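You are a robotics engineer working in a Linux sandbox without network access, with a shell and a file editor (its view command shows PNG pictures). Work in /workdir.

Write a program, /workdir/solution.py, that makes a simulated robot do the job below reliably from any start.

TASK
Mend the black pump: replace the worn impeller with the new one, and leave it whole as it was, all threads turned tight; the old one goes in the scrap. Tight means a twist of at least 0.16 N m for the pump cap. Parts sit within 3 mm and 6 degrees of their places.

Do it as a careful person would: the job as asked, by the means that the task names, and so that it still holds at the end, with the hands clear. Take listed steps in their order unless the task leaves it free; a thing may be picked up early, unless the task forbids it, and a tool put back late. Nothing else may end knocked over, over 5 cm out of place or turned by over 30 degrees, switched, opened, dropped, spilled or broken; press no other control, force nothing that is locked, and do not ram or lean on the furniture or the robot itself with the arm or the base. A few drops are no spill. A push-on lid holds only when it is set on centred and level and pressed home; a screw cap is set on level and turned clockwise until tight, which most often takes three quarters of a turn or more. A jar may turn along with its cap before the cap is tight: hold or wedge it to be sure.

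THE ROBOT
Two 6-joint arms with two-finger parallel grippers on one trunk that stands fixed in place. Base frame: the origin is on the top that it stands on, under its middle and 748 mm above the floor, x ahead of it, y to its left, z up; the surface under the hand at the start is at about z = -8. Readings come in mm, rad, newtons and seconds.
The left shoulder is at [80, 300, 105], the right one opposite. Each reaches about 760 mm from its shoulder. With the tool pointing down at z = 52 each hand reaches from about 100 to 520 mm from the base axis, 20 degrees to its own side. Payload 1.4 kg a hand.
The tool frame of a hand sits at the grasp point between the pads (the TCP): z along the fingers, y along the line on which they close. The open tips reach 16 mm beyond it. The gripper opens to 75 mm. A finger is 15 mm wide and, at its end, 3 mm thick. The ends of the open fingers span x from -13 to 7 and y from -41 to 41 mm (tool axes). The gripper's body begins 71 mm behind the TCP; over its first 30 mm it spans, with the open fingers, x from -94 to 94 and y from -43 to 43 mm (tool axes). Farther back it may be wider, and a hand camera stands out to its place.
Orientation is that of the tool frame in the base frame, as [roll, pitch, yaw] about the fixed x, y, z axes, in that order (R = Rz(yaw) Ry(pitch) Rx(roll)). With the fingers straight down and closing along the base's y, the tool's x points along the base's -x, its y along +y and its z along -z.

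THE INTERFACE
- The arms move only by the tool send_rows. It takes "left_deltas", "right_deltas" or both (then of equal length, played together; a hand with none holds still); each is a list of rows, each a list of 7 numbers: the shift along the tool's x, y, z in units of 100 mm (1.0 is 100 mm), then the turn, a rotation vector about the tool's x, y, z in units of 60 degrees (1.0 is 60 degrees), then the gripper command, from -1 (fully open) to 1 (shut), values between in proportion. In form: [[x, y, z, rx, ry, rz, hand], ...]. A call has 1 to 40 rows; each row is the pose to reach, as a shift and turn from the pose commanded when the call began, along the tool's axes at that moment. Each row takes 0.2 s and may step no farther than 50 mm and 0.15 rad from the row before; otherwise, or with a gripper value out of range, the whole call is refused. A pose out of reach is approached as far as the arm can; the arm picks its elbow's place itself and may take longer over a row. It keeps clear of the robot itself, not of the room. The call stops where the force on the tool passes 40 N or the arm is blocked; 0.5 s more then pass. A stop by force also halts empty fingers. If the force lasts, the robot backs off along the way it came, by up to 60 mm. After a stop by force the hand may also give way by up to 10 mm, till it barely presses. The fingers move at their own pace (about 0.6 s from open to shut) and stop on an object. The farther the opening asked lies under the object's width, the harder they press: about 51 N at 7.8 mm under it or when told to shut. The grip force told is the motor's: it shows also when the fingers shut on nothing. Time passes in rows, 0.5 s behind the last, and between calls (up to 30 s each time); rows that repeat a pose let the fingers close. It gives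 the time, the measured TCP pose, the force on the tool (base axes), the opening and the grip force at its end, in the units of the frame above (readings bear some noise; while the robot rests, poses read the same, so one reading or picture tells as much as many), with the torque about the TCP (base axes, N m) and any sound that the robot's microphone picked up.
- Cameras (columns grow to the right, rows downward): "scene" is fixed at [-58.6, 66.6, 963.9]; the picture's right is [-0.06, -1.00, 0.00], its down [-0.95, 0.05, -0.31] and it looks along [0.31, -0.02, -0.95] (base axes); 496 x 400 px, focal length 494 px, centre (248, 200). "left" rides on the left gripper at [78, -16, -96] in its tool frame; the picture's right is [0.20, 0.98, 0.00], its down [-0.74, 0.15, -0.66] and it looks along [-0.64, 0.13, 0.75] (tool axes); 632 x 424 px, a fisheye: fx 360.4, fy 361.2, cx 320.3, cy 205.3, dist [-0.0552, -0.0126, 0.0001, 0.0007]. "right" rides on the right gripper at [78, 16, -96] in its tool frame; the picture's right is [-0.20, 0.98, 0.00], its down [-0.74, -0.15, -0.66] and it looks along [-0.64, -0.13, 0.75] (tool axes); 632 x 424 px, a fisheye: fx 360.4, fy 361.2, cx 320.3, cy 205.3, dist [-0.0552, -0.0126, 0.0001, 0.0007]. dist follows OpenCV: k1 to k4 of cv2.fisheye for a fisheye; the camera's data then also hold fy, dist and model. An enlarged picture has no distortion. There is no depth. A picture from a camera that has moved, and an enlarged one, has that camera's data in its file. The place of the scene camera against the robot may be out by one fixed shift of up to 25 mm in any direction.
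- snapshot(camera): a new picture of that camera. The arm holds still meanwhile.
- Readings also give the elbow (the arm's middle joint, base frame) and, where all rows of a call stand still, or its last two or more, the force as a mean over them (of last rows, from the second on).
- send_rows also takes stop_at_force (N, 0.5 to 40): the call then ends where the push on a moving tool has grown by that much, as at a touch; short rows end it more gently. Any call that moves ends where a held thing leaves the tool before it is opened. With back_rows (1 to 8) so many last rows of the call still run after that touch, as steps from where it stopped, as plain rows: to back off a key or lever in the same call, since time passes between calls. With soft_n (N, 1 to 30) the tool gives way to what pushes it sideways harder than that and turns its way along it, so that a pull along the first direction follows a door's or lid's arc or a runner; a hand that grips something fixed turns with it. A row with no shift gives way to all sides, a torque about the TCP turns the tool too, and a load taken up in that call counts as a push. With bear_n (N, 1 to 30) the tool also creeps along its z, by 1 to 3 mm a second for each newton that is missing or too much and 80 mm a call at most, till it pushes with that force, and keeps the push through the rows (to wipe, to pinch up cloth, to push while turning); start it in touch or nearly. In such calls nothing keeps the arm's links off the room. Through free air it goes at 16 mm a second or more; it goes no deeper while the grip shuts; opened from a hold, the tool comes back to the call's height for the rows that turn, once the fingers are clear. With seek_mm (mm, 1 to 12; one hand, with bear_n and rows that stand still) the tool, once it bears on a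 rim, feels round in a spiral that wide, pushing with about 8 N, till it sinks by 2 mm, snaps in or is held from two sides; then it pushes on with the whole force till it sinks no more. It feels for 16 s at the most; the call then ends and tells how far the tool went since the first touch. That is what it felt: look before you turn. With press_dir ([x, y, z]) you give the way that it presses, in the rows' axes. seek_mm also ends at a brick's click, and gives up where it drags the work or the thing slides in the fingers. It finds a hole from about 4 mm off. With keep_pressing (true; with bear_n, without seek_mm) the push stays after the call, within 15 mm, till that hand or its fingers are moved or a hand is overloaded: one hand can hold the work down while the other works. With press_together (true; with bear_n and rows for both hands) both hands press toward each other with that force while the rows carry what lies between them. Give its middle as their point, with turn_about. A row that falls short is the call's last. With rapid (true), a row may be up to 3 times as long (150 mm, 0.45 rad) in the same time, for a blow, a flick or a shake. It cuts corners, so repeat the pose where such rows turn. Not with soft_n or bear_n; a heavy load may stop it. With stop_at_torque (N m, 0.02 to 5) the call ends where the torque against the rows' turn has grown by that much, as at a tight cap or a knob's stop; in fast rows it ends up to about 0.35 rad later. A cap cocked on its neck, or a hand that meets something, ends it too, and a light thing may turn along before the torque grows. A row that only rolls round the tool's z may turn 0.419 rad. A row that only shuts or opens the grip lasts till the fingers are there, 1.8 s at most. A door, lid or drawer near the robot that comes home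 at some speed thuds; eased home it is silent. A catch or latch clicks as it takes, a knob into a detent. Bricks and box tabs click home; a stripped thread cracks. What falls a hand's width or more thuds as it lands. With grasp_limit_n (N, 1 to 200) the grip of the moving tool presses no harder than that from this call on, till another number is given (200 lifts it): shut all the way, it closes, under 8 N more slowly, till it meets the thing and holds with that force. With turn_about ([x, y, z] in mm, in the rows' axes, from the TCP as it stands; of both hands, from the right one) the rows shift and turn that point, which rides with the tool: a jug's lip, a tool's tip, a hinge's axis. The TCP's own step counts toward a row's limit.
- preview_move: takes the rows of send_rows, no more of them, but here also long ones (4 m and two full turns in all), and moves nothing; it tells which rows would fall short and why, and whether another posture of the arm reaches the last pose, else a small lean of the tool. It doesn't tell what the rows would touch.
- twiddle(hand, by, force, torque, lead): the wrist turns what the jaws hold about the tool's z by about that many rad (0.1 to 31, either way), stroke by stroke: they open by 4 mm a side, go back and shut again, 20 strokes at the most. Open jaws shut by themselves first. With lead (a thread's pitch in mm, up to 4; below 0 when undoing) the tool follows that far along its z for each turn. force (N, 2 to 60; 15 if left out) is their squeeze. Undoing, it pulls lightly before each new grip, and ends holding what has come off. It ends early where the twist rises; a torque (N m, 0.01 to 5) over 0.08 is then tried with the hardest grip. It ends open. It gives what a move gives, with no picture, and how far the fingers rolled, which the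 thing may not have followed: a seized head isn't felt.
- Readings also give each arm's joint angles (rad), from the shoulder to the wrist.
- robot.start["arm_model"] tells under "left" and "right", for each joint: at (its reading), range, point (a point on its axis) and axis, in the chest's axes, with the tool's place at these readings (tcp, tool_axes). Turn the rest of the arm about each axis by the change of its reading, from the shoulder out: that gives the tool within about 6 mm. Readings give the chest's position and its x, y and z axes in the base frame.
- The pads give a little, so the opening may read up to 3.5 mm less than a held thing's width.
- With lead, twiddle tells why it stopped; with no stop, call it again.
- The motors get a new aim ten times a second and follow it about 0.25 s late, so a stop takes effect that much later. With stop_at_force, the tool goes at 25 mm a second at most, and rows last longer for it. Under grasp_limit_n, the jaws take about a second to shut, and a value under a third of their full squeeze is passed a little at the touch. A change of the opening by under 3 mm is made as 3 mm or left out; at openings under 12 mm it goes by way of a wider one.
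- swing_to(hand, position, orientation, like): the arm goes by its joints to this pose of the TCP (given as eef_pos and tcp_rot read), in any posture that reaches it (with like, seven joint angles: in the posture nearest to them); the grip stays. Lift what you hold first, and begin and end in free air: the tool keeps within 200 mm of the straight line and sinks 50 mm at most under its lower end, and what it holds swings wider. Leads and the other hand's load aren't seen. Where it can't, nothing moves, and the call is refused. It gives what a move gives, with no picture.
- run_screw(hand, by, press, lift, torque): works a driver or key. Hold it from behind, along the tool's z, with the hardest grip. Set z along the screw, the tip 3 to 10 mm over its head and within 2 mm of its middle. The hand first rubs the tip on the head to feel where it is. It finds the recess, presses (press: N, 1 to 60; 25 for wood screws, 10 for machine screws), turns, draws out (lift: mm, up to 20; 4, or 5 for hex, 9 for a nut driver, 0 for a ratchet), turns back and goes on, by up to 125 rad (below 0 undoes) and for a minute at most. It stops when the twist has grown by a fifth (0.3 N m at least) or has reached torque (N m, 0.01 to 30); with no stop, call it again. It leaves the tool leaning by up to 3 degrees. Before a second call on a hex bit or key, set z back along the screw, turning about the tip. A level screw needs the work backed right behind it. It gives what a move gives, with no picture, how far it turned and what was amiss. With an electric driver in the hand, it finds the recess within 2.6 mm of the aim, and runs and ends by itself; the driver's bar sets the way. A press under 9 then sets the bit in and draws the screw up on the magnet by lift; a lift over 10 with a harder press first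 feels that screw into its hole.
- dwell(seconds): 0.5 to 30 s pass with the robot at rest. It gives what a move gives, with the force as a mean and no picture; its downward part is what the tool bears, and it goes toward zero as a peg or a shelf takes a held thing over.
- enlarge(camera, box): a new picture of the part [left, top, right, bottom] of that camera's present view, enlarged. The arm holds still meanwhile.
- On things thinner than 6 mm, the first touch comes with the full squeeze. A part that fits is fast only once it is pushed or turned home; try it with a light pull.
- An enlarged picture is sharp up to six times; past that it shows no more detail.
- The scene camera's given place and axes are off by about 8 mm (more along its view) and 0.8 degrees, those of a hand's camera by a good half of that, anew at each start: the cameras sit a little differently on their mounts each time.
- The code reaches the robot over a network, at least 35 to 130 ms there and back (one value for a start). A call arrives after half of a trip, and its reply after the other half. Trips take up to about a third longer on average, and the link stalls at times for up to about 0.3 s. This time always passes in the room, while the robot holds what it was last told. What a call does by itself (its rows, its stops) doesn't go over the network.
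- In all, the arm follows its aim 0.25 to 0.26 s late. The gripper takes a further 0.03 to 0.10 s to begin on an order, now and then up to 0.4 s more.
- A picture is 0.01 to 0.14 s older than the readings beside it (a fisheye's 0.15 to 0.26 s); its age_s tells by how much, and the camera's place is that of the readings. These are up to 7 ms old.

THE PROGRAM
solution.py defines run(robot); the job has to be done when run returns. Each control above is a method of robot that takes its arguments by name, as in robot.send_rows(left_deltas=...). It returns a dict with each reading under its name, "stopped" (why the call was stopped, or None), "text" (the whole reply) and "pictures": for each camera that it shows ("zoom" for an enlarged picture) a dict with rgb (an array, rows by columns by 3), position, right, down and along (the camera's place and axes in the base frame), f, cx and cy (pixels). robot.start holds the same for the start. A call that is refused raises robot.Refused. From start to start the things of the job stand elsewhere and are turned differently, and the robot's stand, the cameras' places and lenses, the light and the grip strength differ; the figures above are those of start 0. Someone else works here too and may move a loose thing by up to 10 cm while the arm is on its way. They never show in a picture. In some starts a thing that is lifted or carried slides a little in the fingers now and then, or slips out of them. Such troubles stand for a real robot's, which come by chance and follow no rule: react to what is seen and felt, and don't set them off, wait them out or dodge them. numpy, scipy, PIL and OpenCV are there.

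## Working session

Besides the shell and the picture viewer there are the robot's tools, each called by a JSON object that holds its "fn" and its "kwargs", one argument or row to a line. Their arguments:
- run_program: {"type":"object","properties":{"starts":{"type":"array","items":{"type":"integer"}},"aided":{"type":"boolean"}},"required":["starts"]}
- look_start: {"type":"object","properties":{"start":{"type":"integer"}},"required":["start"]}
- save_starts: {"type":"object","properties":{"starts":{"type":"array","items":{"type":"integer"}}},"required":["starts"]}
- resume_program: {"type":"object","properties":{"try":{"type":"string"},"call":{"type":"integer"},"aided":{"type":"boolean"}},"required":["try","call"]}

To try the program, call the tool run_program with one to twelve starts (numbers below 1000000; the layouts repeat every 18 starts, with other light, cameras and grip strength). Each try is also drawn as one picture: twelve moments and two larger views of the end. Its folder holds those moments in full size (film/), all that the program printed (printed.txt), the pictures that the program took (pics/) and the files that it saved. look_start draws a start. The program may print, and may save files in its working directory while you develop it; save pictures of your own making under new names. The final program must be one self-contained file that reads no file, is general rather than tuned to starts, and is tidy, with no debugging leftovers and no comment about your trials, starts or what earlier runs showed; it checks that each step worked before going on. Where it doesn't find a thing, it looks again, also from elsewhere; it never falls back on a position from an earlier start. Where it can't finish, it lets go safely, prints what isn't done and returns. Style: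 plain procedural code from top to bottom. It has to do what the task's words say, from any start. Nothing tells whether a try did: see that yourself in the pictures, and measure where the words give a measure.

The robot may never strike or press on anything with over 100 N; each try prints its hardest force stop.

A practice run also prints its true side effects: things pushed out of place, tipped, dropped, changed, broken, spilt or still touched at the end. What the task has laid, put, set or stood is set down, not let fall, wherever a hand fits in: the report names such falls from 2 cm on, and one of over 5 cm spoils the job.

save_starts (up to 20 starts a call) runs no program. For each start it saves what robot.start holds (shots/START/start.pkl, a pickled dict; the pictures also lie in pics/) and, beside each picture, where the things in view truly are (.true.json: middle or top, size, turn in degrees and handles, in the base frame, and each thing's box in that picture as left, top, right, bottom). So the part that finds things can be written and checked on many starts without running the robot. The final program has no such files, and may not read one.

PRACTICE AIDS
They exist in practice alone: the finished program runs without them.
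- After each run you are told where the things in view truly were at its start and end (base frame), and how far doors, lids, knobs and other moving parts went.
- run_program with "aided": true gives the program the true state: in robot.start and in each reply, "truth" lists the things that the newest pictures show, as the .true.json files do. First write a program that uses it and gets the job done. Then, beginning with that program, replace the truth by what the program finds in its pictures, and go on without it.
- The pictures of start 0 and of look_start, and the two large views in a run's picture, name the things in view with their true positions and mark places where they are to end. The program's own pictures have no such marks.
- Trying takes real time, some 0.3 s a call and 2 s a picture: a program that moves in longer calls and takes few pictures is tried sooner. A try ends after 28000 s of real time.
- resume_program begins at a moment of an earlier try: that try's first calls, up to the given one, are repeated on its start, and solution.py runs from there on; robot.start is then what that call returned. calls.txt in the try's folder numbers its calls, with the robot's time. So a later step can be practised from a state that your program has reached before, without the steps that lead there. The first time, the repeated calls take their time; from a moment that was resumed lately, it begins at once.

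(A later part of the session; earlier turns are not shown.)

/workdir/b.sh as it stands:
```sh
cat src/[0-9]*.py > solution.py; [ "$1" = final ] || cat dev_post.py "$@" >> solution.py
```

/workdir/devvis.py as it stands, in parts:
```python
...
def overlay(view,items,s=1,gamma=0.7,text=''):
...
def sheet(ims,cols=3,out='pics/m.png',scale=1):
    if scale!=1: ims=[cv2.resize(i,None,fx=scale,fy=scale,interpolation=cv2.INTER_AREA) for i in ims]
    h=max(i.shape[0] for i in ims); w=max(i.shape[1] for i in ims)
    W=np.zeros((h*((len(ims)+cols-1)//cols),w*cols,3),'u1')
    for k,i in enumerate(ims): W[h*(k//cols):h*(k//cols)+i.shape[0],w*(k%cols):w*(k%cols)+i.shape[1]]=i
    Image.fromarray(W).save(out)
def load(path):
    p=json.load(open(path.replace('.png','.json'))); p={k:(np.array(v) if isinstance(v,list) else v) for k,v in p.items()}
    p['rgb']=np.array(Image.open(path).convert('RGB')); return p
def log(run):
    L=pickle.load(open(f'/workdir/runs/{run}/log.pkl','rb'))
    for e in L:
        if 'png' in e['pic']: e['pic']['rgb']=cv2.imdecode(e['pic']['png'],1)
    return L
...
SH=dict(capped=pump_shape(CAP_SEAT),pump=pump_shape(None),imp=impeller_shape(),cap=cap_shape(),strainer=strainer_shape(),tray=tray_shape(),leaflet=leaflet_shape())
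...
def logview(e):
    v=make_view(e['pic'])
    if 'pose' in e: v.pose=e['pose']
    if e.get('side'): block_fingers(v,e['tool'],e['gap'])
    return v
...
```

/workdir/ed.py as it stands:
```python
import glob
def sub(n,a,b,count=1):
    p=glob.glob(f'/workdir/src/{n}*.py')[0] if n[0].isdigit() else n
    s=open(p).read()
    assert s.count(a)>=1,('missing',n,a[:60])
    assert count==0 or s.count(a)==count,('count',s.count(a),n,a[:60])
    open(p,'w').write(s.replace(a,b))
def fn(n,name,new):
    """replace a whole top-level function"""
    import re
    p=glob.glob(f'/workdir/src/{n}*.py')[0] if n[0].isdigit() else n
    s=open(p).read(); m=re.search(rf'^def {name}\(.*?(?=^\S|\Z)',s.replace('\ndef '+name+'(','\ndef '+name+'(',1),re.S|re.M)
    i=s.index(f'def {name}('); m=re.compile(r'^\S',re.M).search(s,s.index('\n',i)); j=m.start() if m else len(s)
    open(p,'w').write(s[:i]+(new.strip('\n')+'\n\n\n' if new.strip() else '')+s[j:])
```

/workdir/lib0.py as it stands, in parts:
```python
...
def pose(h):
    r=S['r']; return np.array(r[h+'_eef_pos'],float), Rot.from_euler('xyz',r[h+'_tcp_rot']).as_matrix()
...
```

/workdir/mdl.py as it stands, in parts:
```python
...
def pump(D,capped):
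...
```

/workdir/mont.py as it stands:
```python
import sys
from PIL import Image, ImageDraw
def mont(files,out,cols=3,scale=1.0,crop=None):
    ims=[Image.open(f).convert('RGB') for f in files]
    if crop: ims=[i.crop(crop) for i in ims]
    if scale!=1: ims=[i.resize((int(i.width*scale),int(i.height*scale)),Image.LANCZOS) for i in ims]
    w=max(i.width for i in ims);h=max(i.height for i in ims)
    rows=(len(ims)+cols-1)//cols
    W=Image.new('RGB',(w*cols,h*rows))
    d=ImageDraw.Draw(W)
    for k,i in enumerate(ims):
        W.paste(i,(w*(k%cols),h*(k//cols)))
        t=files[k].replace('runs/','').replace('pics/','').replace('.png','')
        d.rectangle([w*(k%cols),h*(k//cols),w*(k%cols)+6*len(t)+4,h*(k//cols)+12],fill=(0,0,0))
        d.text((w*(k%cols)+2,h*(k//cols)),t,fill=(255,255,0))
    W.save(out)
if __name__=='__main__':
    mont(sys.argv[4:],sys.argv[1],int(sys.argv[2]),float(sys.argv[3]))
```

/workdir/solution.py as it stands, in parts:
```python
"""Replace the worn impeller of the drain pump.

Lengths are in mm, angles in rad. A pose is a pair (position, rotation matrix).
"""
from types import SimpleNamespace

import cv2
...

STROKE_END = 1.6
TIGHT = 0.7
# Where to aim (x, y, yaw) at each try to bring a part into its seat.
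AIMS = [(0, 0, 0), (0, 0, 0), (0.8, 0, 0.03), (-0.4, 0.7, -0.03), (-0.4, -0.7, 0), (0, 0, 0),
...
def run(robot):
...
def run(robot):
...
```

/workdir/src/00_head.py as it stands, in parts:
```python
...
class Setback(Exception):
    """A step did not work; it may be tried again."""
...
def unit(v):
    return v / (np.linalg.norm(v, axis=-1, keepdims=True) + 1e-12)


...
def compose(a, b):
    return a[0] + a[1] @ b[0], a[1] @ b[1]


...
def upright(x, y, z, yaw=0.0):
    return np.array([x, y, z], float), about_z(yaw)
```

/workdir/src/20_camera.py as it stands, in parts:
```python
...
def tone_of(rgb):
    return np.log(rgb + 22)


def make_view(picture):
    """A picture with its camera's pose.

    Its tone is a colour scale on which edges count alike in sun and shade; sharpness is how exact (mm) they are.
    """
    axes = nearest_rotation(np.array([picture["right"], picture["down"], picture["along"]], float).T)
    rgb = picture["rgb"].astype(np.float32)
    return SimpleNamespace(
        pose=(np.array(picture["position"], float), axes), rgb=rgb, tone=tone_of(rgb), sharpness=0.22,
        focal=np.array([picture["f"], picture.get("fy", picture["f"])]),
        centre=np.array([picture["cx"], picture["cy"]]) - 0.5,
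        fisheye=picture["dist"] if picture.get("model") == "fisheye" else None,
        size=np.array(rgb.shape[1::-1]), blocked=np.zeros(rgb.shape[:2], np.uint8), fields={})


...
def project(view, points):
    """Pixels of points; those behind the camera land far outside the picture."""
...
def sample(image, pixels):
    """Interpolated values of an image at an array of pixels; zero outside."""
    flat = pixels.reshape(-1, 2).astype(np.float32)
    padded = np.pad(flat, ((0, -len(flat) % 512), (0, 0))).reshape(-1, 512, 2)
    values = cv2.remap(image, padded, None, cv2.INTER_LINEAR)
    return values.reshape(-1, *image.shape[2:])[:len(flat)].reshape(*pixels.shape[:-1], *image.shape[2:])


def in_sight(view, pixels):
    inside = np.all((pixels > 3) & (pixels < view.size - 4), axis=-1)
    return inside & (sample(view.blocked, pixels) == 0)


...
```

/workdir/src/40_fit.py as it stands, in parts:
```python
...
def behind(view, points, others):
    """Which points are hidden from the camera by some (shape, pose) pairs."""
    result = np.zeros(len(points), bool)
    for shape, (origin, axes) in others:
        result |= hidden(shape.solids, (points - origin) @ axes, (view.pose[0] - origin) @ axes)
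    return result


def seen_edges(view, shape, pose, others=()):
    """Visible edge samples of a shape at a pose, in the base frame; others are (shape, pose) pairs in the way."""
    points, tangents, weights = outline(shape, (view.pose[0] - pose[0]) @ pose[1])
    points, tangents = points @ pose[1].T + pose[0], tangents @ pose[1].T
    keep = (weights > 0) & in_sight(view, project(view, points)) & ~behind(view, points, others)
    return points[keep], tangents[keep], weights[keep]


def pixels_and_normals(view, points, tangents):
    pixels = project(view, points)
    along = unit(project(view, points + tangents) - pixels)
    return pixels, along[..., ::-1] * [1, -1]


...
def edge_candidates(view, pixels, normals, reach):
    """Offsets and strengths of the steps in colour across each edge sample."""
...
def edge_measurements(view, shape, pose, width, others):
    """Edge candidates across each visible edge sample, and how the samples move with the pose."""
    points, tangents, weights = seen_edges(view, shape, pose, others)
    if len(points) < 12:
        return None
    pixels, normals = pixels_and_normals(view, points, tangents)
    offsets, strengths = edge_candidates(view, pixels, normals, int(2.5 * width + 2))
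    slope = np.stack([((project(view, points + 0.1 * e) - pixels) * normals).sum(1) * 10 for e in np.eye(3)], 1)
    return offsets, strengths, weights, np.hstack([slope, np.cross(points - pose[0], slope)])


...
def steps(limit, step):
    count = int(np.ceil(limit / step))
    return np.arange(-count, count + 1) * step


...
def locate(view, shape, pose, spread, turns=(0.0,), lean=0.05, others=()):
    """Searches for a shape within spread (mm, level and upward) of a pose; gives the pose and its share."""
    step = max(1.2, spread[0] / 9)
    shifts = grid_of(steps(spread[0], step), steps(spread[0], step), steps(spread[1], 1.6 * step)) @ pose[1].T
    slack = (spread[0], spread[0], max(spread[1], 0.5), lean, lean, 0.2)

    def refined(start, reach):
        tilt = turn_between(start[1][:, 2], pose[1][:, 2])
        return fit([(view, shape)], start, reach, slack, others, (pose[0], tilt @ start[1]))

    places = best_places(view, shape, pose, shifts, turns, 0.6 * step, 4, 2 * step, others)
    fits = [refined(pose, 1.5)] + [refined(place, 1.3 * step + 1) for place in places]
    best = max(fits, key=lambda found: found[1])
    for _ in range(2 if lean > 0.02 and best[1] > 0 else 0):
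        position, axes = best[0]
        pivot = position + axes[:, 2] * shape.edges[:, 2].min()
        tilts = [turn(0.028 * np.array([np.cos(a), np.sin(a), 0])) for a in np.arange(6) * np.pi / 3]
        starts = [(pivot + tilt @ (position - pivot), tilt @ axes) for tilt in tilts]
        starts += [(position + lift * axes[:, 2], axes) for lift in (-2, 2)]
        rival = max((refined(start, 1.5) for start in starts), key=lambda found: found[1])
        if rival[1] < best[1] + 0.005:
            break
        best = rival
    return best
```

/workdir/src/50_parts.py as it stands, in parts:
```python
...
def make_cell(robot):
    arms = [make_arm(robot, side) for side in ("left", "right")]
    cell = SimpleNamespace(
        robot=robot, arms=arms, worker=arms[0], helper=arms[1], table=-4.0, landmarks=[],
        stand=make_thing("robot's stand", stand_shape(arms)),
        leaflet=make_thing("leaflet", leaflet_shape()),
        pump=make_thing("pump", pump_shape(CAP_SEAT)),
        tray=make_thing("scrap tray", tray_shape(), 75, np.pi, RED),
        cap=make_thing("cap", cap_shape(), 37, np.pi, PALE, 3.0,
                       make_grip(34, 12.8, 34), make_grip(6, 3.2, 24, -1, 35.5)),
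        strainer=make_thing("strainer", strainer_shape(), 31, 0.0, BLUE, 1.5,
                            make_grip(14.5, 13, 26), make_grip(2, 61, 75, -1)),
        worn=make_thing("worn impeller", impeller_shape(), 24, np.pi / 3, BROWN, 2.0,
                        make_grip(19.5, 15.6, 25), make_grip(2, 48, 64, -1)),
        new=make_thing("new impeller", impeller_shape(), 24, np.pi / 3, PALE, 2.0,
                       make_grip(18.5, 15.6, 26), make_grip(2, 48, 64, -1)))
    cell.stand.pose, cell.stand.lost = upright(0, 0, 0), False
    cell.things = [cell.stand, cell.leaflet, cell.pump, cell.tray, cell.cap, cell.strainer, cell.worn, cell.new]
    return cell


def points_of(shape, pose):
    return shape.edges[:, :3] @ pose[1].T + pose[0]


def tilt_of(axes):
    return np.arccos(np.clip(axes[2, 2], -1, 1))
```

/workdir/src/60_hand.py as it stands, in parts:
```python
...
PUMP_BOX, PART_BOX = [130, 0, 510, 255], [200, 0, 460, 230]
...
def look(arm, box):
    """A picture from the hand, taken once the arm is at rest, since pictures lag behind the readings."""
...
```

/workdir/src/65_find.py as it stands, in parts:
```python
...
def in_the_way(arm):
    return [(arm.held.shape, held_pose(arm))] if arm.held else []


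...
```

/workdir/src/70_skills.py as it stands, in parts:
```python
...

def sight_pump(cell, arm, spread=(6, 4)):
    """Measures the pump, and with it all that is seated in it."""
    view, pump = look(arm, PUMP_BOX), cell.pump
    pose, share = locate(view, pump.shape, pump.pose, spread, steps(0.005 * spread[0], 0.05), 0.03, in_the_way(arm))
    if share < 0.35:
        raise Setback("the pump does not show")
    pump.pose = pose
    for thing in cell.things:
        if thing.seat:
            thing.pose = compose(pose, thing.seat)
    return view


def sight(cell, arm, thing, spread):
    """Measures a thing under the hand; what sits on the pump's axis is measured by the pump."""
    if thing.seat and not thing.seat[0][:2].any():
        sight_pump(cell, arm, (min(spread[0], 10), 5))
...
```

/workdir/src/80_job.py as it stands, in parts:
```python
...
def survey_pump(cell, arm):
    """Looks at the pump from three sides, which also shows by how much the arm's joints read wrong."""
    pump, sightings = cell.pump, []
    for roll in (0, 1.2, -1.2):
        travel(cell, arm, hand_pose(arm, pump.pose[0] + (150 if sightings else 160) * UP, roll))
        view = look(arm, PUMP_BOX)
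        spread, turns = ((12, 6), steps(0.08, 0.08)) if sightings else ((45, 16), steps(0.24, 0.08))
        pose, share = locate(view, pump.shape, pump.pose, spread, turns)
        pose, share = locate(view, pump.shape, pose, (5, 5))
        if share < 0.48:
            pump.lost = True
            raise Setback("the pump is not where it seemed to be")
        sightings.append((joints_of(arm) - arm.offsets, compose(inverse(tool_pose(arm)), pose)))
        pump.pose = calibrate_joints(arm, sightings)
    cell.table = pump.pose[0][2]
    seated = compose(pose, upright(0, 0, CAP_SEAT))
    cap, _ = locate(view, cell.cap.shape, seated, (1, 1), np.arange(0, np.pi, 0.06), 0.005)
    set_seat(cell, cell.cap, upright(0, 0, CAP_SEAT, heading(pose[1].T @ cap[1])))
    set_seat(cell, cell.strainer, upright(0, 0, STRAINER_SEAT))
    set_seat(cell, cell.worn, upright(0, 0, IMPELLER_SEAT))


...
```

```bash
cd /workdir && python3 - <<'EOF'
exec(open('/workdir/ed.py').read())
sub('00','''"""Replace the worn impeller of the drain pump.

''','''"""Replace the worn impeller of the drain pump.

Things are found and measured by fitting their outlines to pictures from the hands' cameras. The arm nearer to the
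pump does the work; the other one brings what lies out of its reach. The steps are listed in run(), at the end.

''')
sub('80','''STROKE_END = 1.6
TIGHT = 0.7
''','''# How far the wrist rolls to either side.
STROKE_END = 1.6
# The reading (N m) of a tight cap: the 0.16 asked for, plus what the joints' friction may add.
TIGHT = 0.7
''')
EOF
sh b.sh final && python3 lint.py && cp solution.py bak/final_065.py && cp -r src bak/src_065; grep -n "#" solution.py | cut -c1-140; grep -n "print(\|open(\|truth\|import \|sleep" solution.py
```

```text
unused attr None
1869 lines
77:# ---------------------------------------------------------------- arms
313:# ---------------------------------------------------------------- pictures
315:# Tints: the least and the greatest values of log(red / green) and log(red / blue).
390:# ---------------------------------------------------------------- shapes
391:# A shape holds edge samples, round rods whose outline depends on the viewpoint, and solids that hide them.
392:# An edge sample is: point, tangent, the normals of its two faces, its rounding, its weight.
498:# ---------------------------------------------------------------- fitting shapes to pictures
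640:# ---------------------------------------------------------------- the hand in its own camera
643:# Along a finger, in the tool frame: z, x of the side nearest the camera, x of the far side, thickness.
688:# ---------------------------------------------------------------- the things of the job
689:# Each has its origin in the middle of its underside. Heights in the pump are taken from the table.
848:# ---------------------------------------------------------------- keeping clear
966:# ---------------------------------------------------------------- looking with a hand
1020:# ---------------------------------------------------------------- searching the table
1289:# ---------------------------------------------------------------- measuring from close by
1328:# ---------------------------------------------------------------- taking and setting down
1537:# ---------------------------------------------------------------- work at the pump
1539:# How far the wrist rolls to either side.
1541:# The reading (N m) of a tight cap: the 0.16 asked for, plus what the joints' friction may add.
1543:# Where to aim (x, y, yaw) at each try to bring a part into its seat.
1736:# ---------------------------------------------------------------- the job
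8:from types import SimpleNamespace
10:import cv2
11:import numpy as np
12:from scipy.optimize import least_squares
13:from scipy.spatial.transform import Rotation
1840:            print("Setback:", setback)
1866:            print("Not done:", "; ".join(words for words, *_ in plan[number:]))
1868:    print("The pump is mended.")
```

{"fn": "run_program", "kwargs": {
  "starts": [124,125,126,127,128,129,130,131,132,133,134,135]
}}

```text
start 124: the program ran to its end; ended at 946 s after 767 calls; force stops 0; side effects: none; picture: runs/065_start124/film.png
truly, at the start (base frame, mm): new impeller middle [417.0, -55.0, 11.0], turned -175.0 degrees; pump cap middle [318.0, -154.0, 93.0], turned -83.0 degrees; scrap tray top [369.0, 121.0, 3.0], turned -95.0 degrees; scrap middle [369.0, 121.0, 12.0], turned -95.0 degrees; leaflet middle [601.0, -63.0, 132.0], turned -82.0 degrees
truly, at the end (base frame, mm): pump cap middle [318.0, -154.0, 93.0], turned 96.0 degrees; worn impeller middle [372.0, 120.0, 15.0], turned 43.0 degrees; scrap tray top [369.0, 121.0, 3.0], turned -95.0 degrees; scrap middle [369.0, 121.0, 12.0], turned -95.0 degrees
The pump is mended.

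start 125: the program ran to its end; ended at 777 s after 636 calls; force stops 0; side effects: none; picture: runs/065_start125/film.png
truly, at the start (base frame, mm): new impeller middle [405.0, -123.0, 2.0], turned -130.0 degrees; pump cap middle [353.0, -236.0, 85.0], turned 93.0 degrees; scrap tray top [147.0, -111.0, -6.0], turned -21.0 degrees; leaflet middle [559.0, -36.0, 123.0], turned -39.0 degrees; scrap middle [147.0, -111.0, 3.0], turned -21.0 degrees
truly, at the end (base frame, mm): pump cap middle [353.0, -236.0, 84.0], turned -45.0 degrees; worn impeller middle [148.0, -108.0, 6.0], turned 16.0 degrees; scrap tray top [147.0, -111.0, -6.0], turned -21.0 degrees; scrap middle [147.0, -111.0, 3.0], turned -21.0 degrees; leaflet middle [559.0, -36.0, 123.0], turned -39.0 degrees
The pump is mended.

start 126: the program ran to its end; ended at 857 s after 754 calls; force stops 0; side effects: none; picture: runs/065_start126/film.png
truly, at the start (base frame, mm): new impeller middle [253.0, -163.0, 4.0], turned 133.0 degrees; pump cap middle [287.0, 86.0, 86.0], turned -56.0 degrees; scrap tray top [191.0, 251.0, -4.0], turned -117.0 degrees; scrap middle [191.0, 251.0, 5.0], turned -117.0 degrees; leaflet middle [571.0, 74.0, 125.0], turned -102.0 degrees
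truly, at the end (base frame, mm): pump cap middle [287.0, 86.0, 86.0], turned -96.0 degrees; worn impeller middle [191.0, 254.0, 8.0], turned -57.0 degrees; scrap tray top [191.0, 251.0, -4.0], turned -117.0 degrees; scrap middle [191.0, 251.0, 5.0], turned -117.0 degrees; leaflet middle [571.0, 74.0, 125.0], turned -102.0 degrees
Setback: the cap has left the fingers
The pump is mended.

start 127: the program ran to its end; ended at 876 s after 770 calls; force stops 0; side effects: none; picture: runs/065_start127/film.png
truly, at the start (base frame, mm): new impeller middle [366.0, -184.0, 11.0], turned -179.0 degrees; pump cap middle [285.0, 82.0, 94.0], turned 67.0 degrees; scrap tray top [316.0, 327.0, 3.0], turned -80.0 degrees; scrap middle [316.0, 327.0, 12.0], turned -80.0 degrees; leaflet middle [543.0, 134.0, 132.0], turned -88.0 degrees
truly, at the end (base frame, mm): coin strainer middle [285.0, 82.0, 80.0], turned -97.0 degrees; pump cap middle [285.0, 82.0, 93.0], turned -96.0 degrees; worn impeller middle [317.0, 327.0, 15.0], turned -42.0 degrees; scrap tray top [316.0, 327.0, 3.0], turned -80.0 degrees; scrap middle [316.0, 327.0, 12.0], turned -80.0 degrees; leaflet middle [543.0, 134.0, 132.0], turned -88.0 degrees
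Setback: the cap has left the fingers
The pump is mended.

start 128: the program ran to its end; ended at 855 s after 743 calls; force stops 0; side effects: none; picture: runs/065_start128/film.png
truly, at the start (base frame, mm): new impeller middle [234.0, -67.0, 12.0], turned 45.0 degrees; pump cap middle [298.0, -185.0, 95.0], turned 134.0 degrees; leaflet middle [583.0, -73.0, 133.0], turned -52.0 degrees; scrap middle [112.0, -120.0, 12.0], turned -26.0 degrees
truly, at the end (base frame, mm): pump cap middle [298.0, -185.0, 93.0], turned -67.0 degrees; worn impeller middle [112.0, -123.0, 16.0], turned 0.0 degrees; scrap tray top [112.0, -120.0, 4.0], turned -26.0 degrees; scrap middle [112.0, -120.0, 12.0], turned -26.0 degrees; leaflet middle [583.0, -73.0, 133.0], turned -52.0 degrees
Setback: the fingers have missed the strainer
The pump is mended.

start 129: the program ran to its end; ended at 786 s after 685 calls; force stops 0; side effects: none; picture: runs/065_start129/film.png
truly, at the start (base frame, mm): new impeller middle [511.0, -306.0, 3.0], turned 14.0 degrees; pump cap middle [402.0, -195.0, 84.0], turned -40.0 degrees; scrap tray top [232.0, -121.0, -5.0], turned -22.0 degrees; scrap middle [232.0, -121.0, 3.0], turned -22.0 degrees; leaflet middle [476.0, -28.0, 124.0], turned -44.0 degrees
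truly, at the end (base frame, mm): pump cap middle [402.0, -195.0, 84.0], turned -41.0 degrees; worn impeller middle [231.0, -122.0, 7.0], turned -15.0 degrees; scrap tray top [232.0, -121.0, -5.0], turned -22.0 degrees; scrap middle [232.0, -121.0, 3.0], turned -22.0 degrees; leaflet middle [476.0, -28.0, 124.0], turned -44.0 degrees
The pump is mended.

start 130: the program ran to its end; ended at 816 s after 724 calls; force stops 0; side effects: none; picture: runs/065_start130/film.png
truly, at the start (base frame, mm): new impeller middle [236.0, -372.0, 3.0], turned -105.0 degrees; pump cap middle [343.0, -224.0, 85.0], turned 94.0 degrees; scrap tray top [266.0, 51.0, -5.0], turned -69.0 degrees; scrap middle [266.0, 51.0, 3.0], turned -69.0 degrees; leaflet middle [613.0, -97.0, 123.0], turned -53.0 degrees
truly, at the end (base frame, mm): pump cap middle [343.0, -224.0, 84.0], turned -50.0 degrees; worn impeller middle [264.0, 50.0, 7.0], turned 2.0 degrees; scrap tray top [266.0, 51.0, -5.0], turned -69.0 degrees; scrap middle [266.0, 51.0, 3.0], turned -69.0 degrees; enamel mug middle [48.0, 680.0, 31.0], turned -10.0 degrees; leaflet middle [613.0, -97.0, 123.0], turned -53.0 degrees
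The pump is mended.

start 131: the program ran to its end; ended at 777 s after 599 calls; force stops 0; side effects: none; picture: runs/065_start131/film.png
truly, at the start (base frame, mm): new impeller middle [494.0, -201.0, 5.0], turned -81.0 degrees; pump cap middle [351.0, -176.0, 86.0], turned -46.0 degrees; scrap tray top [125.0, -84.0, -3.0], turned -29.0 degrees; leaflet middle [579.0, -8.0, 125.0], turned -50.0 degrees; scrap middle [125.0, -84.0, 5.0], turned -29.0 degrees
truly, at the end (base frame, mm): new impeller middle [494.0, -201.0, 5.0], turned -81.0 degrees; pump cap middle [351.0, -176.0, 92.0], turned -60.0 degrees; scrap tray top [125.0, -84.0, -3.0], turned -29.0 degrees; scrap middle [125.0, -84.0, 5.0], turned -29.0 degrees
Setback: the pump is not where it seemed to be
Setback: the fingers have missed the cap
Setback: the pump does not show
Setback: the pump does not show
Setback: the pump does not show
Setback: the pump does not show
Setback: the pump does not show
Setback: the pump does not show
Setback: the pump does not show
Setback: the pump does not show
Setback: the pump does not show
Not done: take the cap off; take the strainer out; put the worn impeller in the scrap; fit the new impeller; put the strainer back; screw the cap on tight; draw the hands clear

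start 132: the program ran to its end; ended at 806 s after 689 calls; force stops 0; side effects: none; picture: runs/065_start132/film.png
truly, at the start (base frame, mm): new impeller middle [349.0, -457.0, 11.0], turned 100.0 degrees; pump cap middle [246.0, -289.0, 93.0], turned -88.0 degrees; scrap tray top [121.0, -136.0, 3.0], turned -94.0 degrees; leaflet middle [525.0, -250.0, 132.0], turned -91.0 degrees; scrap middle [121.0, -136.0, 12.0], turned -94.0 degrees; enamel mug middle [574.0, 603.0, 39.0], turned -48.0 degrees
truly, at the end (base frame, mm): pump cap middle [246.0, -289.0, 93.0], turned -88.0 degrees; worn impeller middle [122.0, -135.0, 15.0], turned -30.0 degrees; scrap tray top [121.0, -136.0, 3.0], turned -94.0 degrees; scrap middle [121.0, -136.0, 12.0], turned -94.0 degrees; leaflet middle [525.0, -250.0, 132.0], turned -91.0 degrees
The pump is mended.

start 133: the program ran to its end; ended at 729 s after 650 calls; force stops 0; side effects: none; picture: runs/065_start133/film.png
truly, at the start (base frame, mm): new impeller middle [447.0, -431.0, 3.0], turned -68.0 degrees; pump cap middle [311.0, -203.0, 84.0], turned -46.0 degrees; scrap tray top [196.0, -61.0, -5.0], turned -65.0 degrees; leaflet middle [554.0, -131.0, 123.0], turned -54.0 degrees; scrap middle [196.0, -61.0, 3.0], turned -65.0 degrees
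truly, at the end (base frame, mm): pump cap middle [311.0, -203.0, 84.0], turned 134.0 degrees; worn impeller middle [196.0, -59.0, 7.0], turned 0.0 degrees; scrap tray top [196.0, -61.0, -5.0], turned -65.0 degrees; scrap middle [196.0, -61.0, 3.0], turned -65.0 degrees; leaflet middle [554.0, -131.0, 123.0], turned -54.0 degrees
The pump is mended.

start 134: the program ran to its end; ended at 812 s after 687 calls; force stops 0; side effects: none; picture: runs/065_start134/film.png
truly, at the start (base frame, mm): new impeller middle [242.0, -56.0, 8.0], turned 75.0 degrees; pump cap middle [281.0, 121.0, 89.0], turned -130.0 degrees; scrap tray top [441.0, 334.0, 0.0], turned -156.0 degrees; scrap middle [441.0, 334.0, 8.0], turned -156.0 degrees; leaflet middle [529.0, -59.0, 128.0], turned -120.0 degrees
truly, at the end (base frame, mm): new impeller middle [281.0, 121.0, 53.0], turned 111.0 degrees; coin strainer middle [281.0, 121.0, 77.0], turned -129.0 degrees; pump cap middle [281.0, 121.0, 89.0], turned -158.0 degrees; worn impeller middle [441.0, 332.0, 12.0], turned -89.0 degrees; scrap tray top [441.0, 334.0, 0.0], turned -156.0 degrees; scrap middle [441.0, 334.0, 8.0], turned -156.0 degrees; leaflet middle [529.0, -59.0, 128.0], turned -120.0 degrees
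Setback: the new impeller is not where it was
The pump is mended.

start 135: the program ran to its end; ended at 771 s after 714 calls; force stops 0; side effects: none; picture: runs/065_start135/film.png
truly, at the start (base frame, mm): new impeller middle [188.0, -35.0, 6.0], turned 128.0 degrees; pump cap middle [338.0, 151.0, 88.0], turned -60.0 degrees; scrap tray top [447.0, 389.0, -2.0], turned -108.0 degrees; scrap middle [447.0, 389.0, 7.0], turned -108.0 degrees; leaflet middle [510.0, 4.0, 127.0], turned -129.0 degrees
truly, at the end (base frame, mm): pump cap middle [338.0, 151.0, 88.0], turned -135.0 degrees; worn impeller middle [446.0, 388.0, 10.0], turned -100.0 degrees; scrap tray top [447.0, 389.0, -2.0], turned -108.0 degrees; scrap middle [447.0, 389.0, 7.0], turned -108.0 degrees; leaflet middle [510.0, 4.0, 127.0], turned -129.0 degrees
The pump is mended.
```

```bash
cd /workdir; ls runs/065_start131/pics | grep zoom.png | sed 's/_zoom.png//' | tr '\n' ' '; echo;  ls runs/065_start131/pics | grep 't.png' | sed 's/.png//' | awk 'NR%7==3' | tr '\n' ' '; echo; P=runs/065_start131/pics; python3 mont.py pics/m.png 7 0.31 $(ls $P/*zoom.png | sed -n '3,44p')
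```

```text
005 009 015 018 067 074 124 129 133 139 144 149 154 197 202 209 214 219 263 267 271 276 321 325 329 333 382 391 410 430 486 491 499 514 531 548 565 574 583 592 601 610 619 629 638 
027_left 085_right 161_right 226_left 285_right 346_left 450_right 
```

View /workdir/pics/m.png

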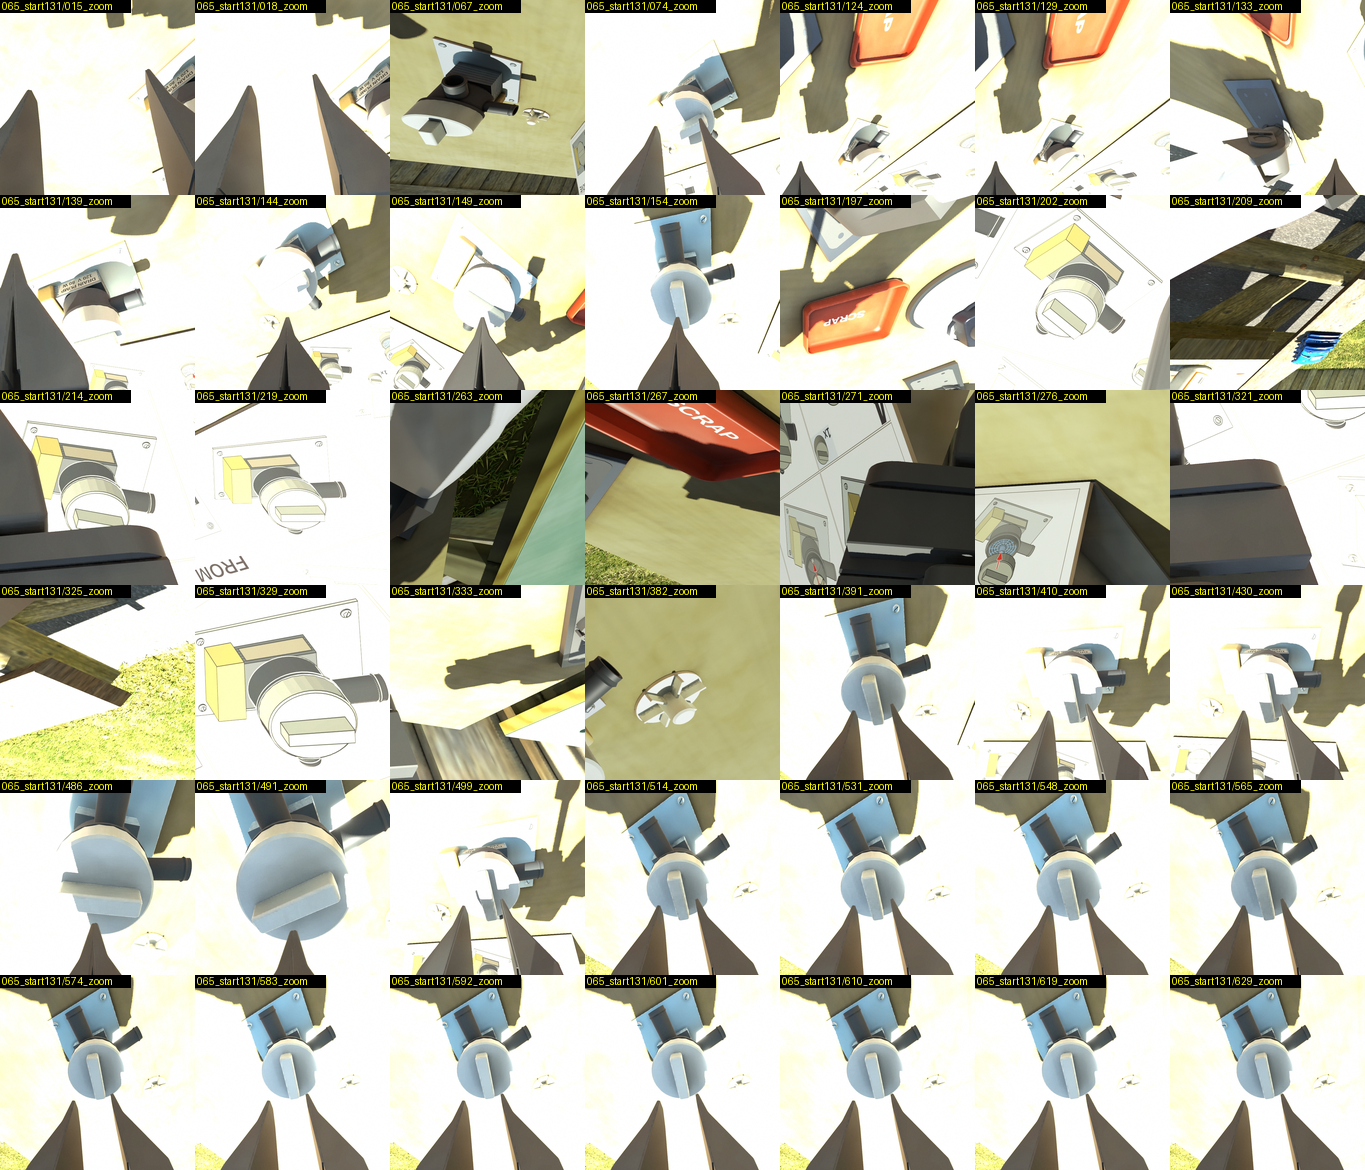

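```bash
cd /workdir; python3 - <<'EOF'
import glob,numpy as np,collections
from PIL import Image
R={}
for d in sorted(glob.glob('runs/0[3-6]*_start*')):
    s=int(d.split('start')[1])
    for side in ('left','right'):
        fs=sorted(glob.glob(f'{d}/pics/*_{side}.png'))[:6]
        if fs: R[s,side[0]]=max(R.get((s,side[0]),0),np.mean([(np.array(Image.open(f).convert('RGB'))[::4,::4].min(2)>238).mean() for f in fs]))
print(len(R),[(k,round(float(v),2)) for k,v in sorted(R.items(),key=lambda x:-x[1])[:14]])
EOF
ls runs/065_start128/pics | grep png | sed 's/.png//;s/_zoom//' | tr '\n' ' ' | cut -c330-
```

```text
182 [((131, 'r'), 0.56), ((107, 'r'), 0.06), ((82, 'l'), 0.05), ((9, 'r'), 0.04), ((128, 'r'), 0.04), ((88, 'r'), 0.04), ((109, 'l'), 0.03), ((82, 'r'), 0.03), ((126, 'l'), 0.03), ((90, 'r'), 0.02), ((93, 'r'), 0.02), ((132, 'l'), 0.02), ((10, 'r'), 0.01), ((55, 'l'), 0.01)]
ight 433_right 438_right 443_right 448_right 453_right 457 465 476 486 493 495 498 501 507 517 531 538 545 557 562 564 569 572 594 642 687 733 778 789 
```

```bash
cd /workdir && P=runs/065_start128/pics; python3 mont.py pics/m.png 4 0.42 $(ls $P/*zoom.png | awk -F/ '$4<"477"' | tail -8)
```

```text
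(no output)
```

View /workdir/pics/m.png

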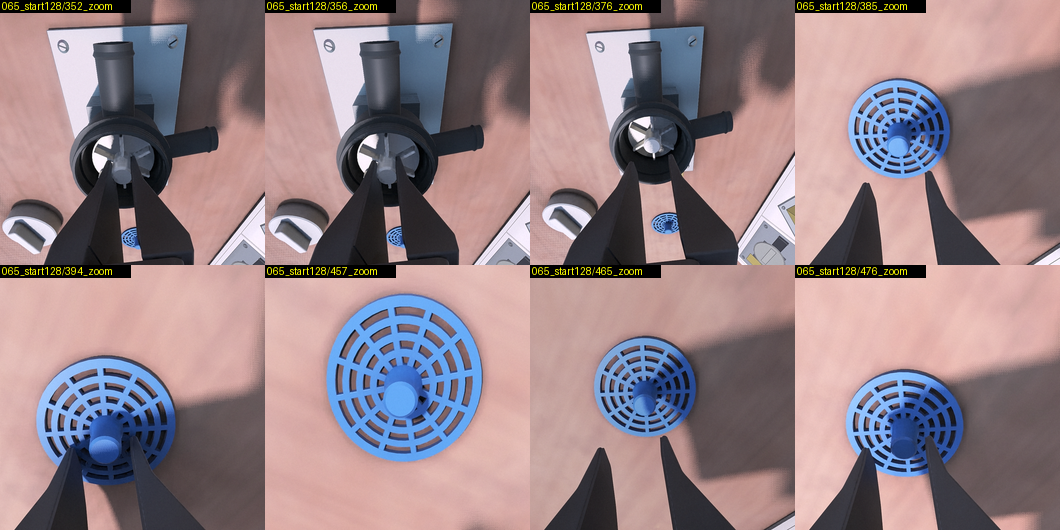

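```bash
cd /workdir; sh b.sh; cat > /tmp/u.py <<'EOF'
exec(open('/workdir/devvis.py').read())
S=SH['strainer']
for n,px in ((385,(248,305)),(394,(252,372)),(465,(275,288)),(476,(262,378))):
    v=make_view(load(f'/workdir/runs/065_start128/pics/{n}_zoom.png'))
    ray=v.pose[1]@np.r_[(np.array(px)-v.centre)/v.focal,1]; out=[]
    for z in range(-28,14,4):
        p=v.pose[0]+ray*(z-v.pose[0][2])/ray[2]
        q,s=locate(v,S,upright(*p),(4,1),(0.,),.04); out.append(f'{q[0][2]:.0f}:{s:.2f}')
    print(n,' '.join(out))
    rng=np.random.default_rng(1); out=[]
    for k in range(8):
        p=v.pose[0]+ray*(-3-v.pose[0][2])/ray[2]+rng.normal(0,3,3)
        q,s=locate(v,S,upright(*p),(36,12),(0.,),.12); out.append(f'{q[0][2]:.0f}:{s:.2f}')
    print('   wide',' '.join(out))
EOF
python3 /tmp/u.py
```

```text
385 -28:0.54 -26:0.54 -20:0.45 -16:0.41 -10:0.47 -5:0.76 -4:0.78 -4:0.75 2:0.52 7:0.46 12:0.36
   wide -26:0.56 -26:0.56 -5:0.78 -5:0.78 -5:0.78 -5:0.78 -5:0.78 -5:0.78
394 -27:0.46 -24:0.37 -19:0.40 -17:0.52 -12:0.42 -4:0.73 -3:0.75 -3:0.74 2:0.51 7:0.39 11:0.33
   wide -3:0.76 -3:0.75 -3:0.75 -3:0.75 -3:0.75 -3:0.75 -3:0.75 -3:0.75
465 -28:0.53 -26:0.52 -20:0.43 -16:0.40 -11:0.46 -5:0.78 -4:0.79 -4:0.76 2:0.51 7:0.47 12:0.35
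   wide -4:0.79 -4:0.79 -4:0.79 -5:0.79 -5:0.79 -26:0.54 -4:0.79 -4:0.79
476 -28:0.44 -23:0.49 -21:0.52 -16:0.43 -12:0.45 -5:0.73 -4:0.75 -3:0.72 4:0.47 8:0.37 11:0.33
   wide -4:0.74 -4:0.74 -4:0.74 -4:0.75 -4:0.74 -4:0.74 -4:0.74 -4:0.75
```

{"fn": "run_program", "kwargs": {
  "starts": [131],
  "aided": true
}}

```text
start 131: the program ran to its end; ended at 755 s after 580 calls; force stops 0; side effects: none; picture: runs/066_start131/film.png
truly, at the start (base frame, mm): new impeller middle [494.0, -201.0, 5.0], turned -81.0 degrees; pump cap middle [351.0, -176.0, 86.0], turned -46.0 degrees; scrap tray top [125.0, -84.0, -3.0], turned -29.0 degrees; leaflet middle [579.0, -8.0, 125.0], turned -50.0 degrees; scrap middle [125.0, -84.0, 5.0], turned -29.0 degrees
truly, at the end (base frame, mm): new impeller middle [494.0, -201.0, 5.0], turned -81.0 degrees; pump cap middle [351.0, -176.0, 86.0], turned -46.0 degrees; scrap tray top [125.0, -84.0, -3.0], turned -29.0 degrees; scrap middle [125.0, -84.0, 5.0], turned -29.0 degrees
Setback: the pump is not where it seemed to be | Setback: the pump is not where it seemed to be | Setback: the pump is not where it seemed to be | Setback: the pump is not where it seemed to be | Setback: the pump is not where it seemed to be | Setback: the pump is not where it seemed to be | Setback: the pump is not where it seemed to be | Setback: the pump is not where it seemed to be | Setback: the pump is not whe [745s cpu 269, 0 pecks, 112 pics]
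```

```bash
cd /workdir && grep -v "panorama\|preview" runs/066_start131/dev.txt | cut -c1-100 | head -70
```

```text
7#8 fingers 0.76
15#16 fingers 0.77
73#58  confirm pump [ 323.6 -185.2   -7.5] t5 0.62 pic 11
73#58 found pump [ 323.6 -185.2   -7.5] y-48t5 T[351, -176, 86]y-46t0
Setback: the pump is not where it seemed to be
80#64 BACK OFF pic 12
142#108  confirm pump [ 355.  -168.7    2.9] t4 0.54 pic 20
145#112  confirm pump [ 354.9 -168.6    3.3] t4 0.54 pic 21
152#120 found pump [ 354.9 -168.6    3.3] y-45t4 T[351, -176, 86]y-46t0
Setback: the pump is not where it seemed to be
166#129 BACK OFF pic 25
228#174  confirm pump [ 340.9 -178.4   -7.3] t0 0.57 pic 33
228#174 found pump [ 340.9 -178.4   -7.3] y-46t0 T[351, -176, 86]y-46t0
Setback: the pump is not where it seemed to be
234#178 BACK OFF pic 34
293#222  confirm pump [ 342.2 -177.9   -7.3] t1 0.53 pic 42
296#226  confirm pump [ 341.8 -177.8   -7.1] t1 0.49 pic 43
304#234  confirm pump [ 343.2 -180.3   -8.4] t0 0.55 pic 45
304#234 found pump [ 343.2 -180.3   -8.4] y-46t0 T[351, -176, 86]y-46t0
Setback: the pump is not where it seemed to be
310#238 BACK OFF pic 46
365#282  confirm pump [ 340.8 -178.5   -7.3] t0 0.57 pic 54
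365#282 found pump [ 340.8 -178.5   -7.3] y-46t0 T[351, -176, 86]y-46t0
Setback: the pump is not where it seemed to be
376#290 BACK OFF pic 56
438#335  confirm pump [ 343.1 -180.4   -7.7] t1 0.54 pic 64
441#339  confirm pump [ 342.2 -178.6   -7.5] t1 0.56 pic 65
441#339 found pump [ 342.2 -178.6   -7.5] y-45t1 T[351, -176, 86]y-46t0
Setback: the pump is not where it seemed to be
448#343 BACK OFF pic 66
507#387  confirm pump [ 343.6 -180.1   -8.3] t1 0.48 pic 74
510#391  confirm pump [ 342.9 -180.    -7.8] t1 0.52 pic 75
521#400 found pump [ 342.9 -180.    -7.8] y-46t1 T[351, -176, 86]y-46t0
Setback: the pump is not where it seemed to be
529#405 BACK OFF pic 78
585#449  confirm pump [ 343.4 -180.1   -7.9] t1 0.51 pic 86
588#453  confirm pump [ 342.6 -180.5   -7.8] t1 0.53 pic 87
598#462 found pump [ 342.6 -180.5   -7.8] y-46t1 T[351, -176, 86]y-46t0
Setback: the pump is not where it seemed to be
608#467 BACK OFF pic 90
666#511  confirm pump [ 343.3 -180.3   -8. ] t1 0.55 pic 98
666#511 found pump [ 343.3 -180.3   -8. ] y-46t1 T[351, -176, 86]y-46t0
Setback: the pump is not where it seemed to be
672#515 BACK OFF pic 99
728#559  confirm pump [ 343.4 -180.5   -8. ] t1 0.51 pic 107
732#563  confirm pump [ 343.  -180.3   -8. ] t1 0.54 pic 108
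741#571 found pump [ 343.  -180.3   -8. ] y-46t1 T[351, -176, 86]y-46t0
Setback: the pump is not where it seemed to be
749#576 BACK OFF pic 111
Not done: find the pump and its parts; take the cap off; take the strainer out; put the worn impelle
```

```bash
cd /workdir && python3 - <<'EOF'
exec(open('/workdir/ed.py').read())
sub('20','''    rgb = picture["rgb"].astype(np.float32)
    return SimpleNamespace(
        pose=(np.array(picture["position"], float), axes), rgb=rgb, tone=tone_of(rgb), sharpness=0.22,
''','''    rgb = picture["rgb"].astype(np.float32)
    burnt_out = cv2.erode((np.median(rgb, axis=2) > 240).astype(np.float32), np.ones((7, 7)))
    return SimpleNamespace(
        pose=(np.array(picture["position"], float), axes), rgb=rgb, tone=tone_of(rgb),
        burnt_out=burnt_out, sharpness=0.22,
''')
sub('40','''    keep = (weights > 0) & in_sight(view, project(view, points)) & ~behind(view, points, others)
''','''    pixels = project(view, points)
    weights = weights * (1 - 0.6 * sample(view.burnt_out, pixels))
    keep = (weights > 0) & in_sight(view, pixels) & ~behind(view, points, others)
''')
sub('40','''    best = max(fits, key=lambda found: found[1])
    for _ in range(2''','''    position, axes = max(fits, key=lambda found: found[1])[0]
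    ray = unit(points_of(shape, (position, axes)).mean(0) - view.pose[0])
    depths = (pose[0] - position) @ ray + steps(spread[1], 4)
    fits += [refined((position + depth * ray, axes), 1.5) for depth in depths if spread[1] > 4]
    best = max(fits, key=lambda found: found[1])
    for _ in range(2''')
EOF
python3 /tmp/u.py | grep wide; cat > /tmp/v.py <<'EOF'
exec(open('/workdir/devvis.py').read())
L=log('066_start131'); I=[i for i,e in enumerate(L) if len(e['items'])==2]; print(I); ims=[]
for i in I[:12]:
    e=L[i]; out=[]
    for b,sh in ((0,.22),(1,.22),(1,.4),(1.4,.4)):
        v=logview(e); v.burnt_out*=b; v.sharpness=sh
        p,s=locate(v,SH['capped'],upright(343,-180,-8,-.8),(12,8),steps(.08,.08)); p,s=locate(v,SH['capped'],p,(5,5))
        out.append(f'{s:.2f} {np.round(p[0]+p[1][:,2]*82-[343,-180,74]).astype(int)} t{np.degrees(tilt_of(p[1])):.0f}')
    print(i,f'{v.burnt_out.mean()/1.4:.2f}',' | '.join(out)); ims.append(overlay(v,[(SH['capped'],p)],gamma=2))
sheet([ims[k][60:560,60:560] for k in (0,1,3)],3,scale=.85)
EOF
python3 /tmp/v.py
```

```text
   wide -5:0.79 -5:0.79 -5:0.79 -5:0.79 -5:0.79 -5:0.79 -5:0.78 -5:0.79
   wide -3:0.76 -3:0.76 -3:0.76 -3:0.75 -3:0.76 -3:0.76 -3:0.75 -3:0.76
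   wide -4:0.80 -4:0.79 -5:0.80 -4:0.80 -4:0.80 -5:0.80 -4:0.80 -4:0.79
   wide -4:0.75 -4:0.75 -4:0.75 -4:0.75 -4:0.75 -4:0.75 -4:0.75 -4:0.75
[12, 24, 25, 34, 46, 55, 56, 66, 78, 90, 99, 111]
12 0.64 0.47 [ 7 11  0] t3 | 0.59 [ 7 11  0] t3 | 0.59 [ 7 11  0] t3 | 0.66 [ 7 11  0] t3
24 0.66 0.49 [ 9 11  1] t3 | 0.59 [ 9 11  1] t3 | 0.59 [ 9 11  1] t3 | 0.65 [ 9 11  1] t3
25 0.73 0.45 [4 2 1] t1 | 0.55 [4 2 1] t1 | 0.56 [4 2 1] t1 | 0.62 [4 2 1] t1
34 0.67 0.40 [2 0 0] t1 | 0.53 [2 0 0] t0 | 0.53 [2 0 0] t0 | 0.61 [2 0 0] t1
46 0.66 0.43 [2 0 0] t0 | 0.55 [2 0 0] t0 | 0.55 [2 0 0] t0 | 0.62 [2 0 0] t0
55 0.65 0.48 [2 0 0] t0 | 0.58 [2 0 0] t0 | 0.58 [2 0 0] t0 | 0.64 [2 0 0] t0
56 0.73 0.44 [5 1 1] t1 | 0.56 [5 1 1] t1 | 0.56 [5 1 1] t1 | 0.62 [5 1 1] t1
66 0.67 0.39 [ 3 -2  0] t0 | 0.52 [ 3 -2  0] t0 | 0.52 [ 3 -2  0] t0 | 0.60 [ 3 -2  0] t0
78 0.66 0.45 [ 3 -1  0] t0 | 0.56 [ 3 -1  0] t0 | 0.56 [ 3 -1  0] t0 | 0.62 [ 3 -1  0] t0
90 0.65 0.46 [ 3 -2  0] t0 | 0.56 [ 3 -2  0] t0 | 0.56 [ 3 -2  0] t0 | 0.62 [ 3 -2  0] t0
99 0.66 0.44 [ 3 -1  0] t0 | 0.55 [ 3 -1  0] t0 | 0.55 [ 3 -1  0] t0 | 0.62 [ 3 -1  0] t0
111 0.66 0.44 [ 3 -1  0] t0 | 0.55 [ 3 -1  0] t0 | 0.55 [ 3 -1  0] t0 | 0.62 [ 3 -1  0] t0
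```

View /workdir/pics/m.png

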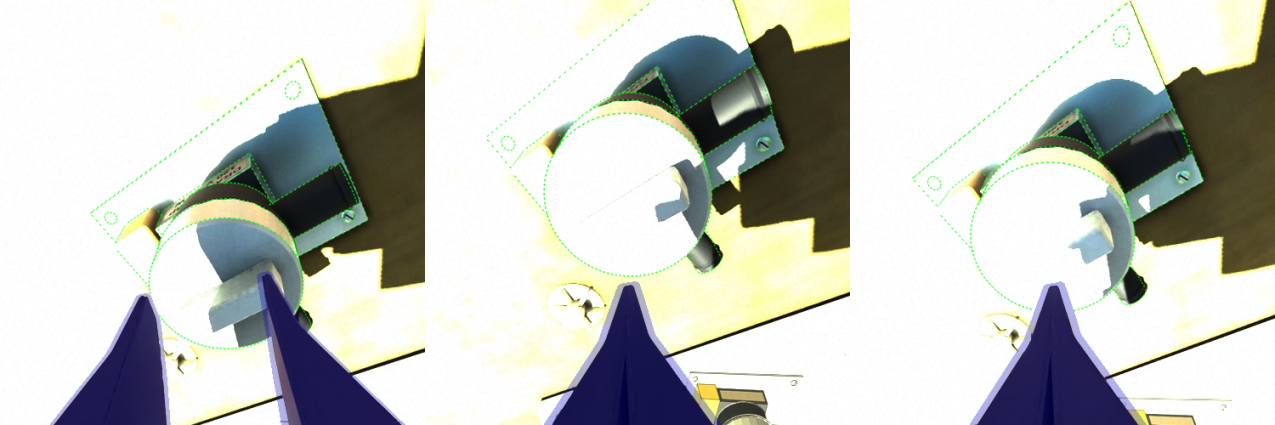

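```bash
cd /workdir && python3 - <<'EOF'
exec(open('/workdir/ed.py').read())
sub('40','''    pixels = project(view, points)
    weights = weights * (1 - 0.6 * sample(view.burnt_out, pixels))
    keep = (weights > 0) & in_sight(view, pixels) & ~behind(view, points, others)
''','''    keep = (weights > 0) & in_sight(view, project(view, points)) & ~behind(view, points, others)
''')
sub('40','''    """Edge candidates across each visible edge sample, and how the samples move with the pose."""
''','''    """Edge candidates across each visible edge sample, and how the samples move with the pose.

    A sample counts for little where the picture is burnt out, since no edge could show there.
    """
''')
sub('40','''    offsets, strengths = edge_candidates(view, pixels, normals, int(2.5 * width + 2))
''','''    weights = weights * (1 - 0.7 * sample(view.burnt_out, pixels))
    offsets, strengths = edge_candidates(view, pixels, normals, int(2.5 * width + 2))
''')
sub('40','''    """Searches for a shape within spread (mm, level and upward) of a pose; gives the pose and its share."""
''','''    """Searches for a shape within spread (mm, level and upward) of a pose; gives the pose and its share.

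    Distance and tilt show least in a picture, so the best match is tried again at other ones.
    """
''')
fn('70','sight_pump','''
def sight_pump(cell, arm, spread=(6, 4)):
    """Measures the pump, and with it all that is seated in it; after a weak match it is sought afresh."""
    view, pump, others = look(arm, PUMP_BOX), cell.pump, in_the_way(arm)
    matches = [locate(view, pump.shape, pump.pose, spread, steps(0.005 * spread[0], 0.05), 0.03, others)]
    if matches[0][1] < 0.55:
        matches.append(locate(view, pump.shape, cell.surveyed, (14, 8), steps(0.1, 0.05), 0.03, others))
    pose, share = max(matches, key=lambda found: found[1])
    if share < 0.35:
        raise Setback("the pump does not show")
    pump.pose = pose
    for thing in cell.things:
        if thing.seat:
            thing.pose = compose(pose, thing.seat)
    return view
''')
sub('80','''    cell.table = pump.pose[0][2]
''','''    cell.surveyed, cell.table = pump.pose, pump.pose[0][2]
''')
sub('50','table=-4.0, landmarks=[],','table=-4.0, surveyed=None, landmarks=[],')
EOF
sh b.sh final; python3 lint.py; sh b.sh
```

```text
unused attr None
1885 lines
```

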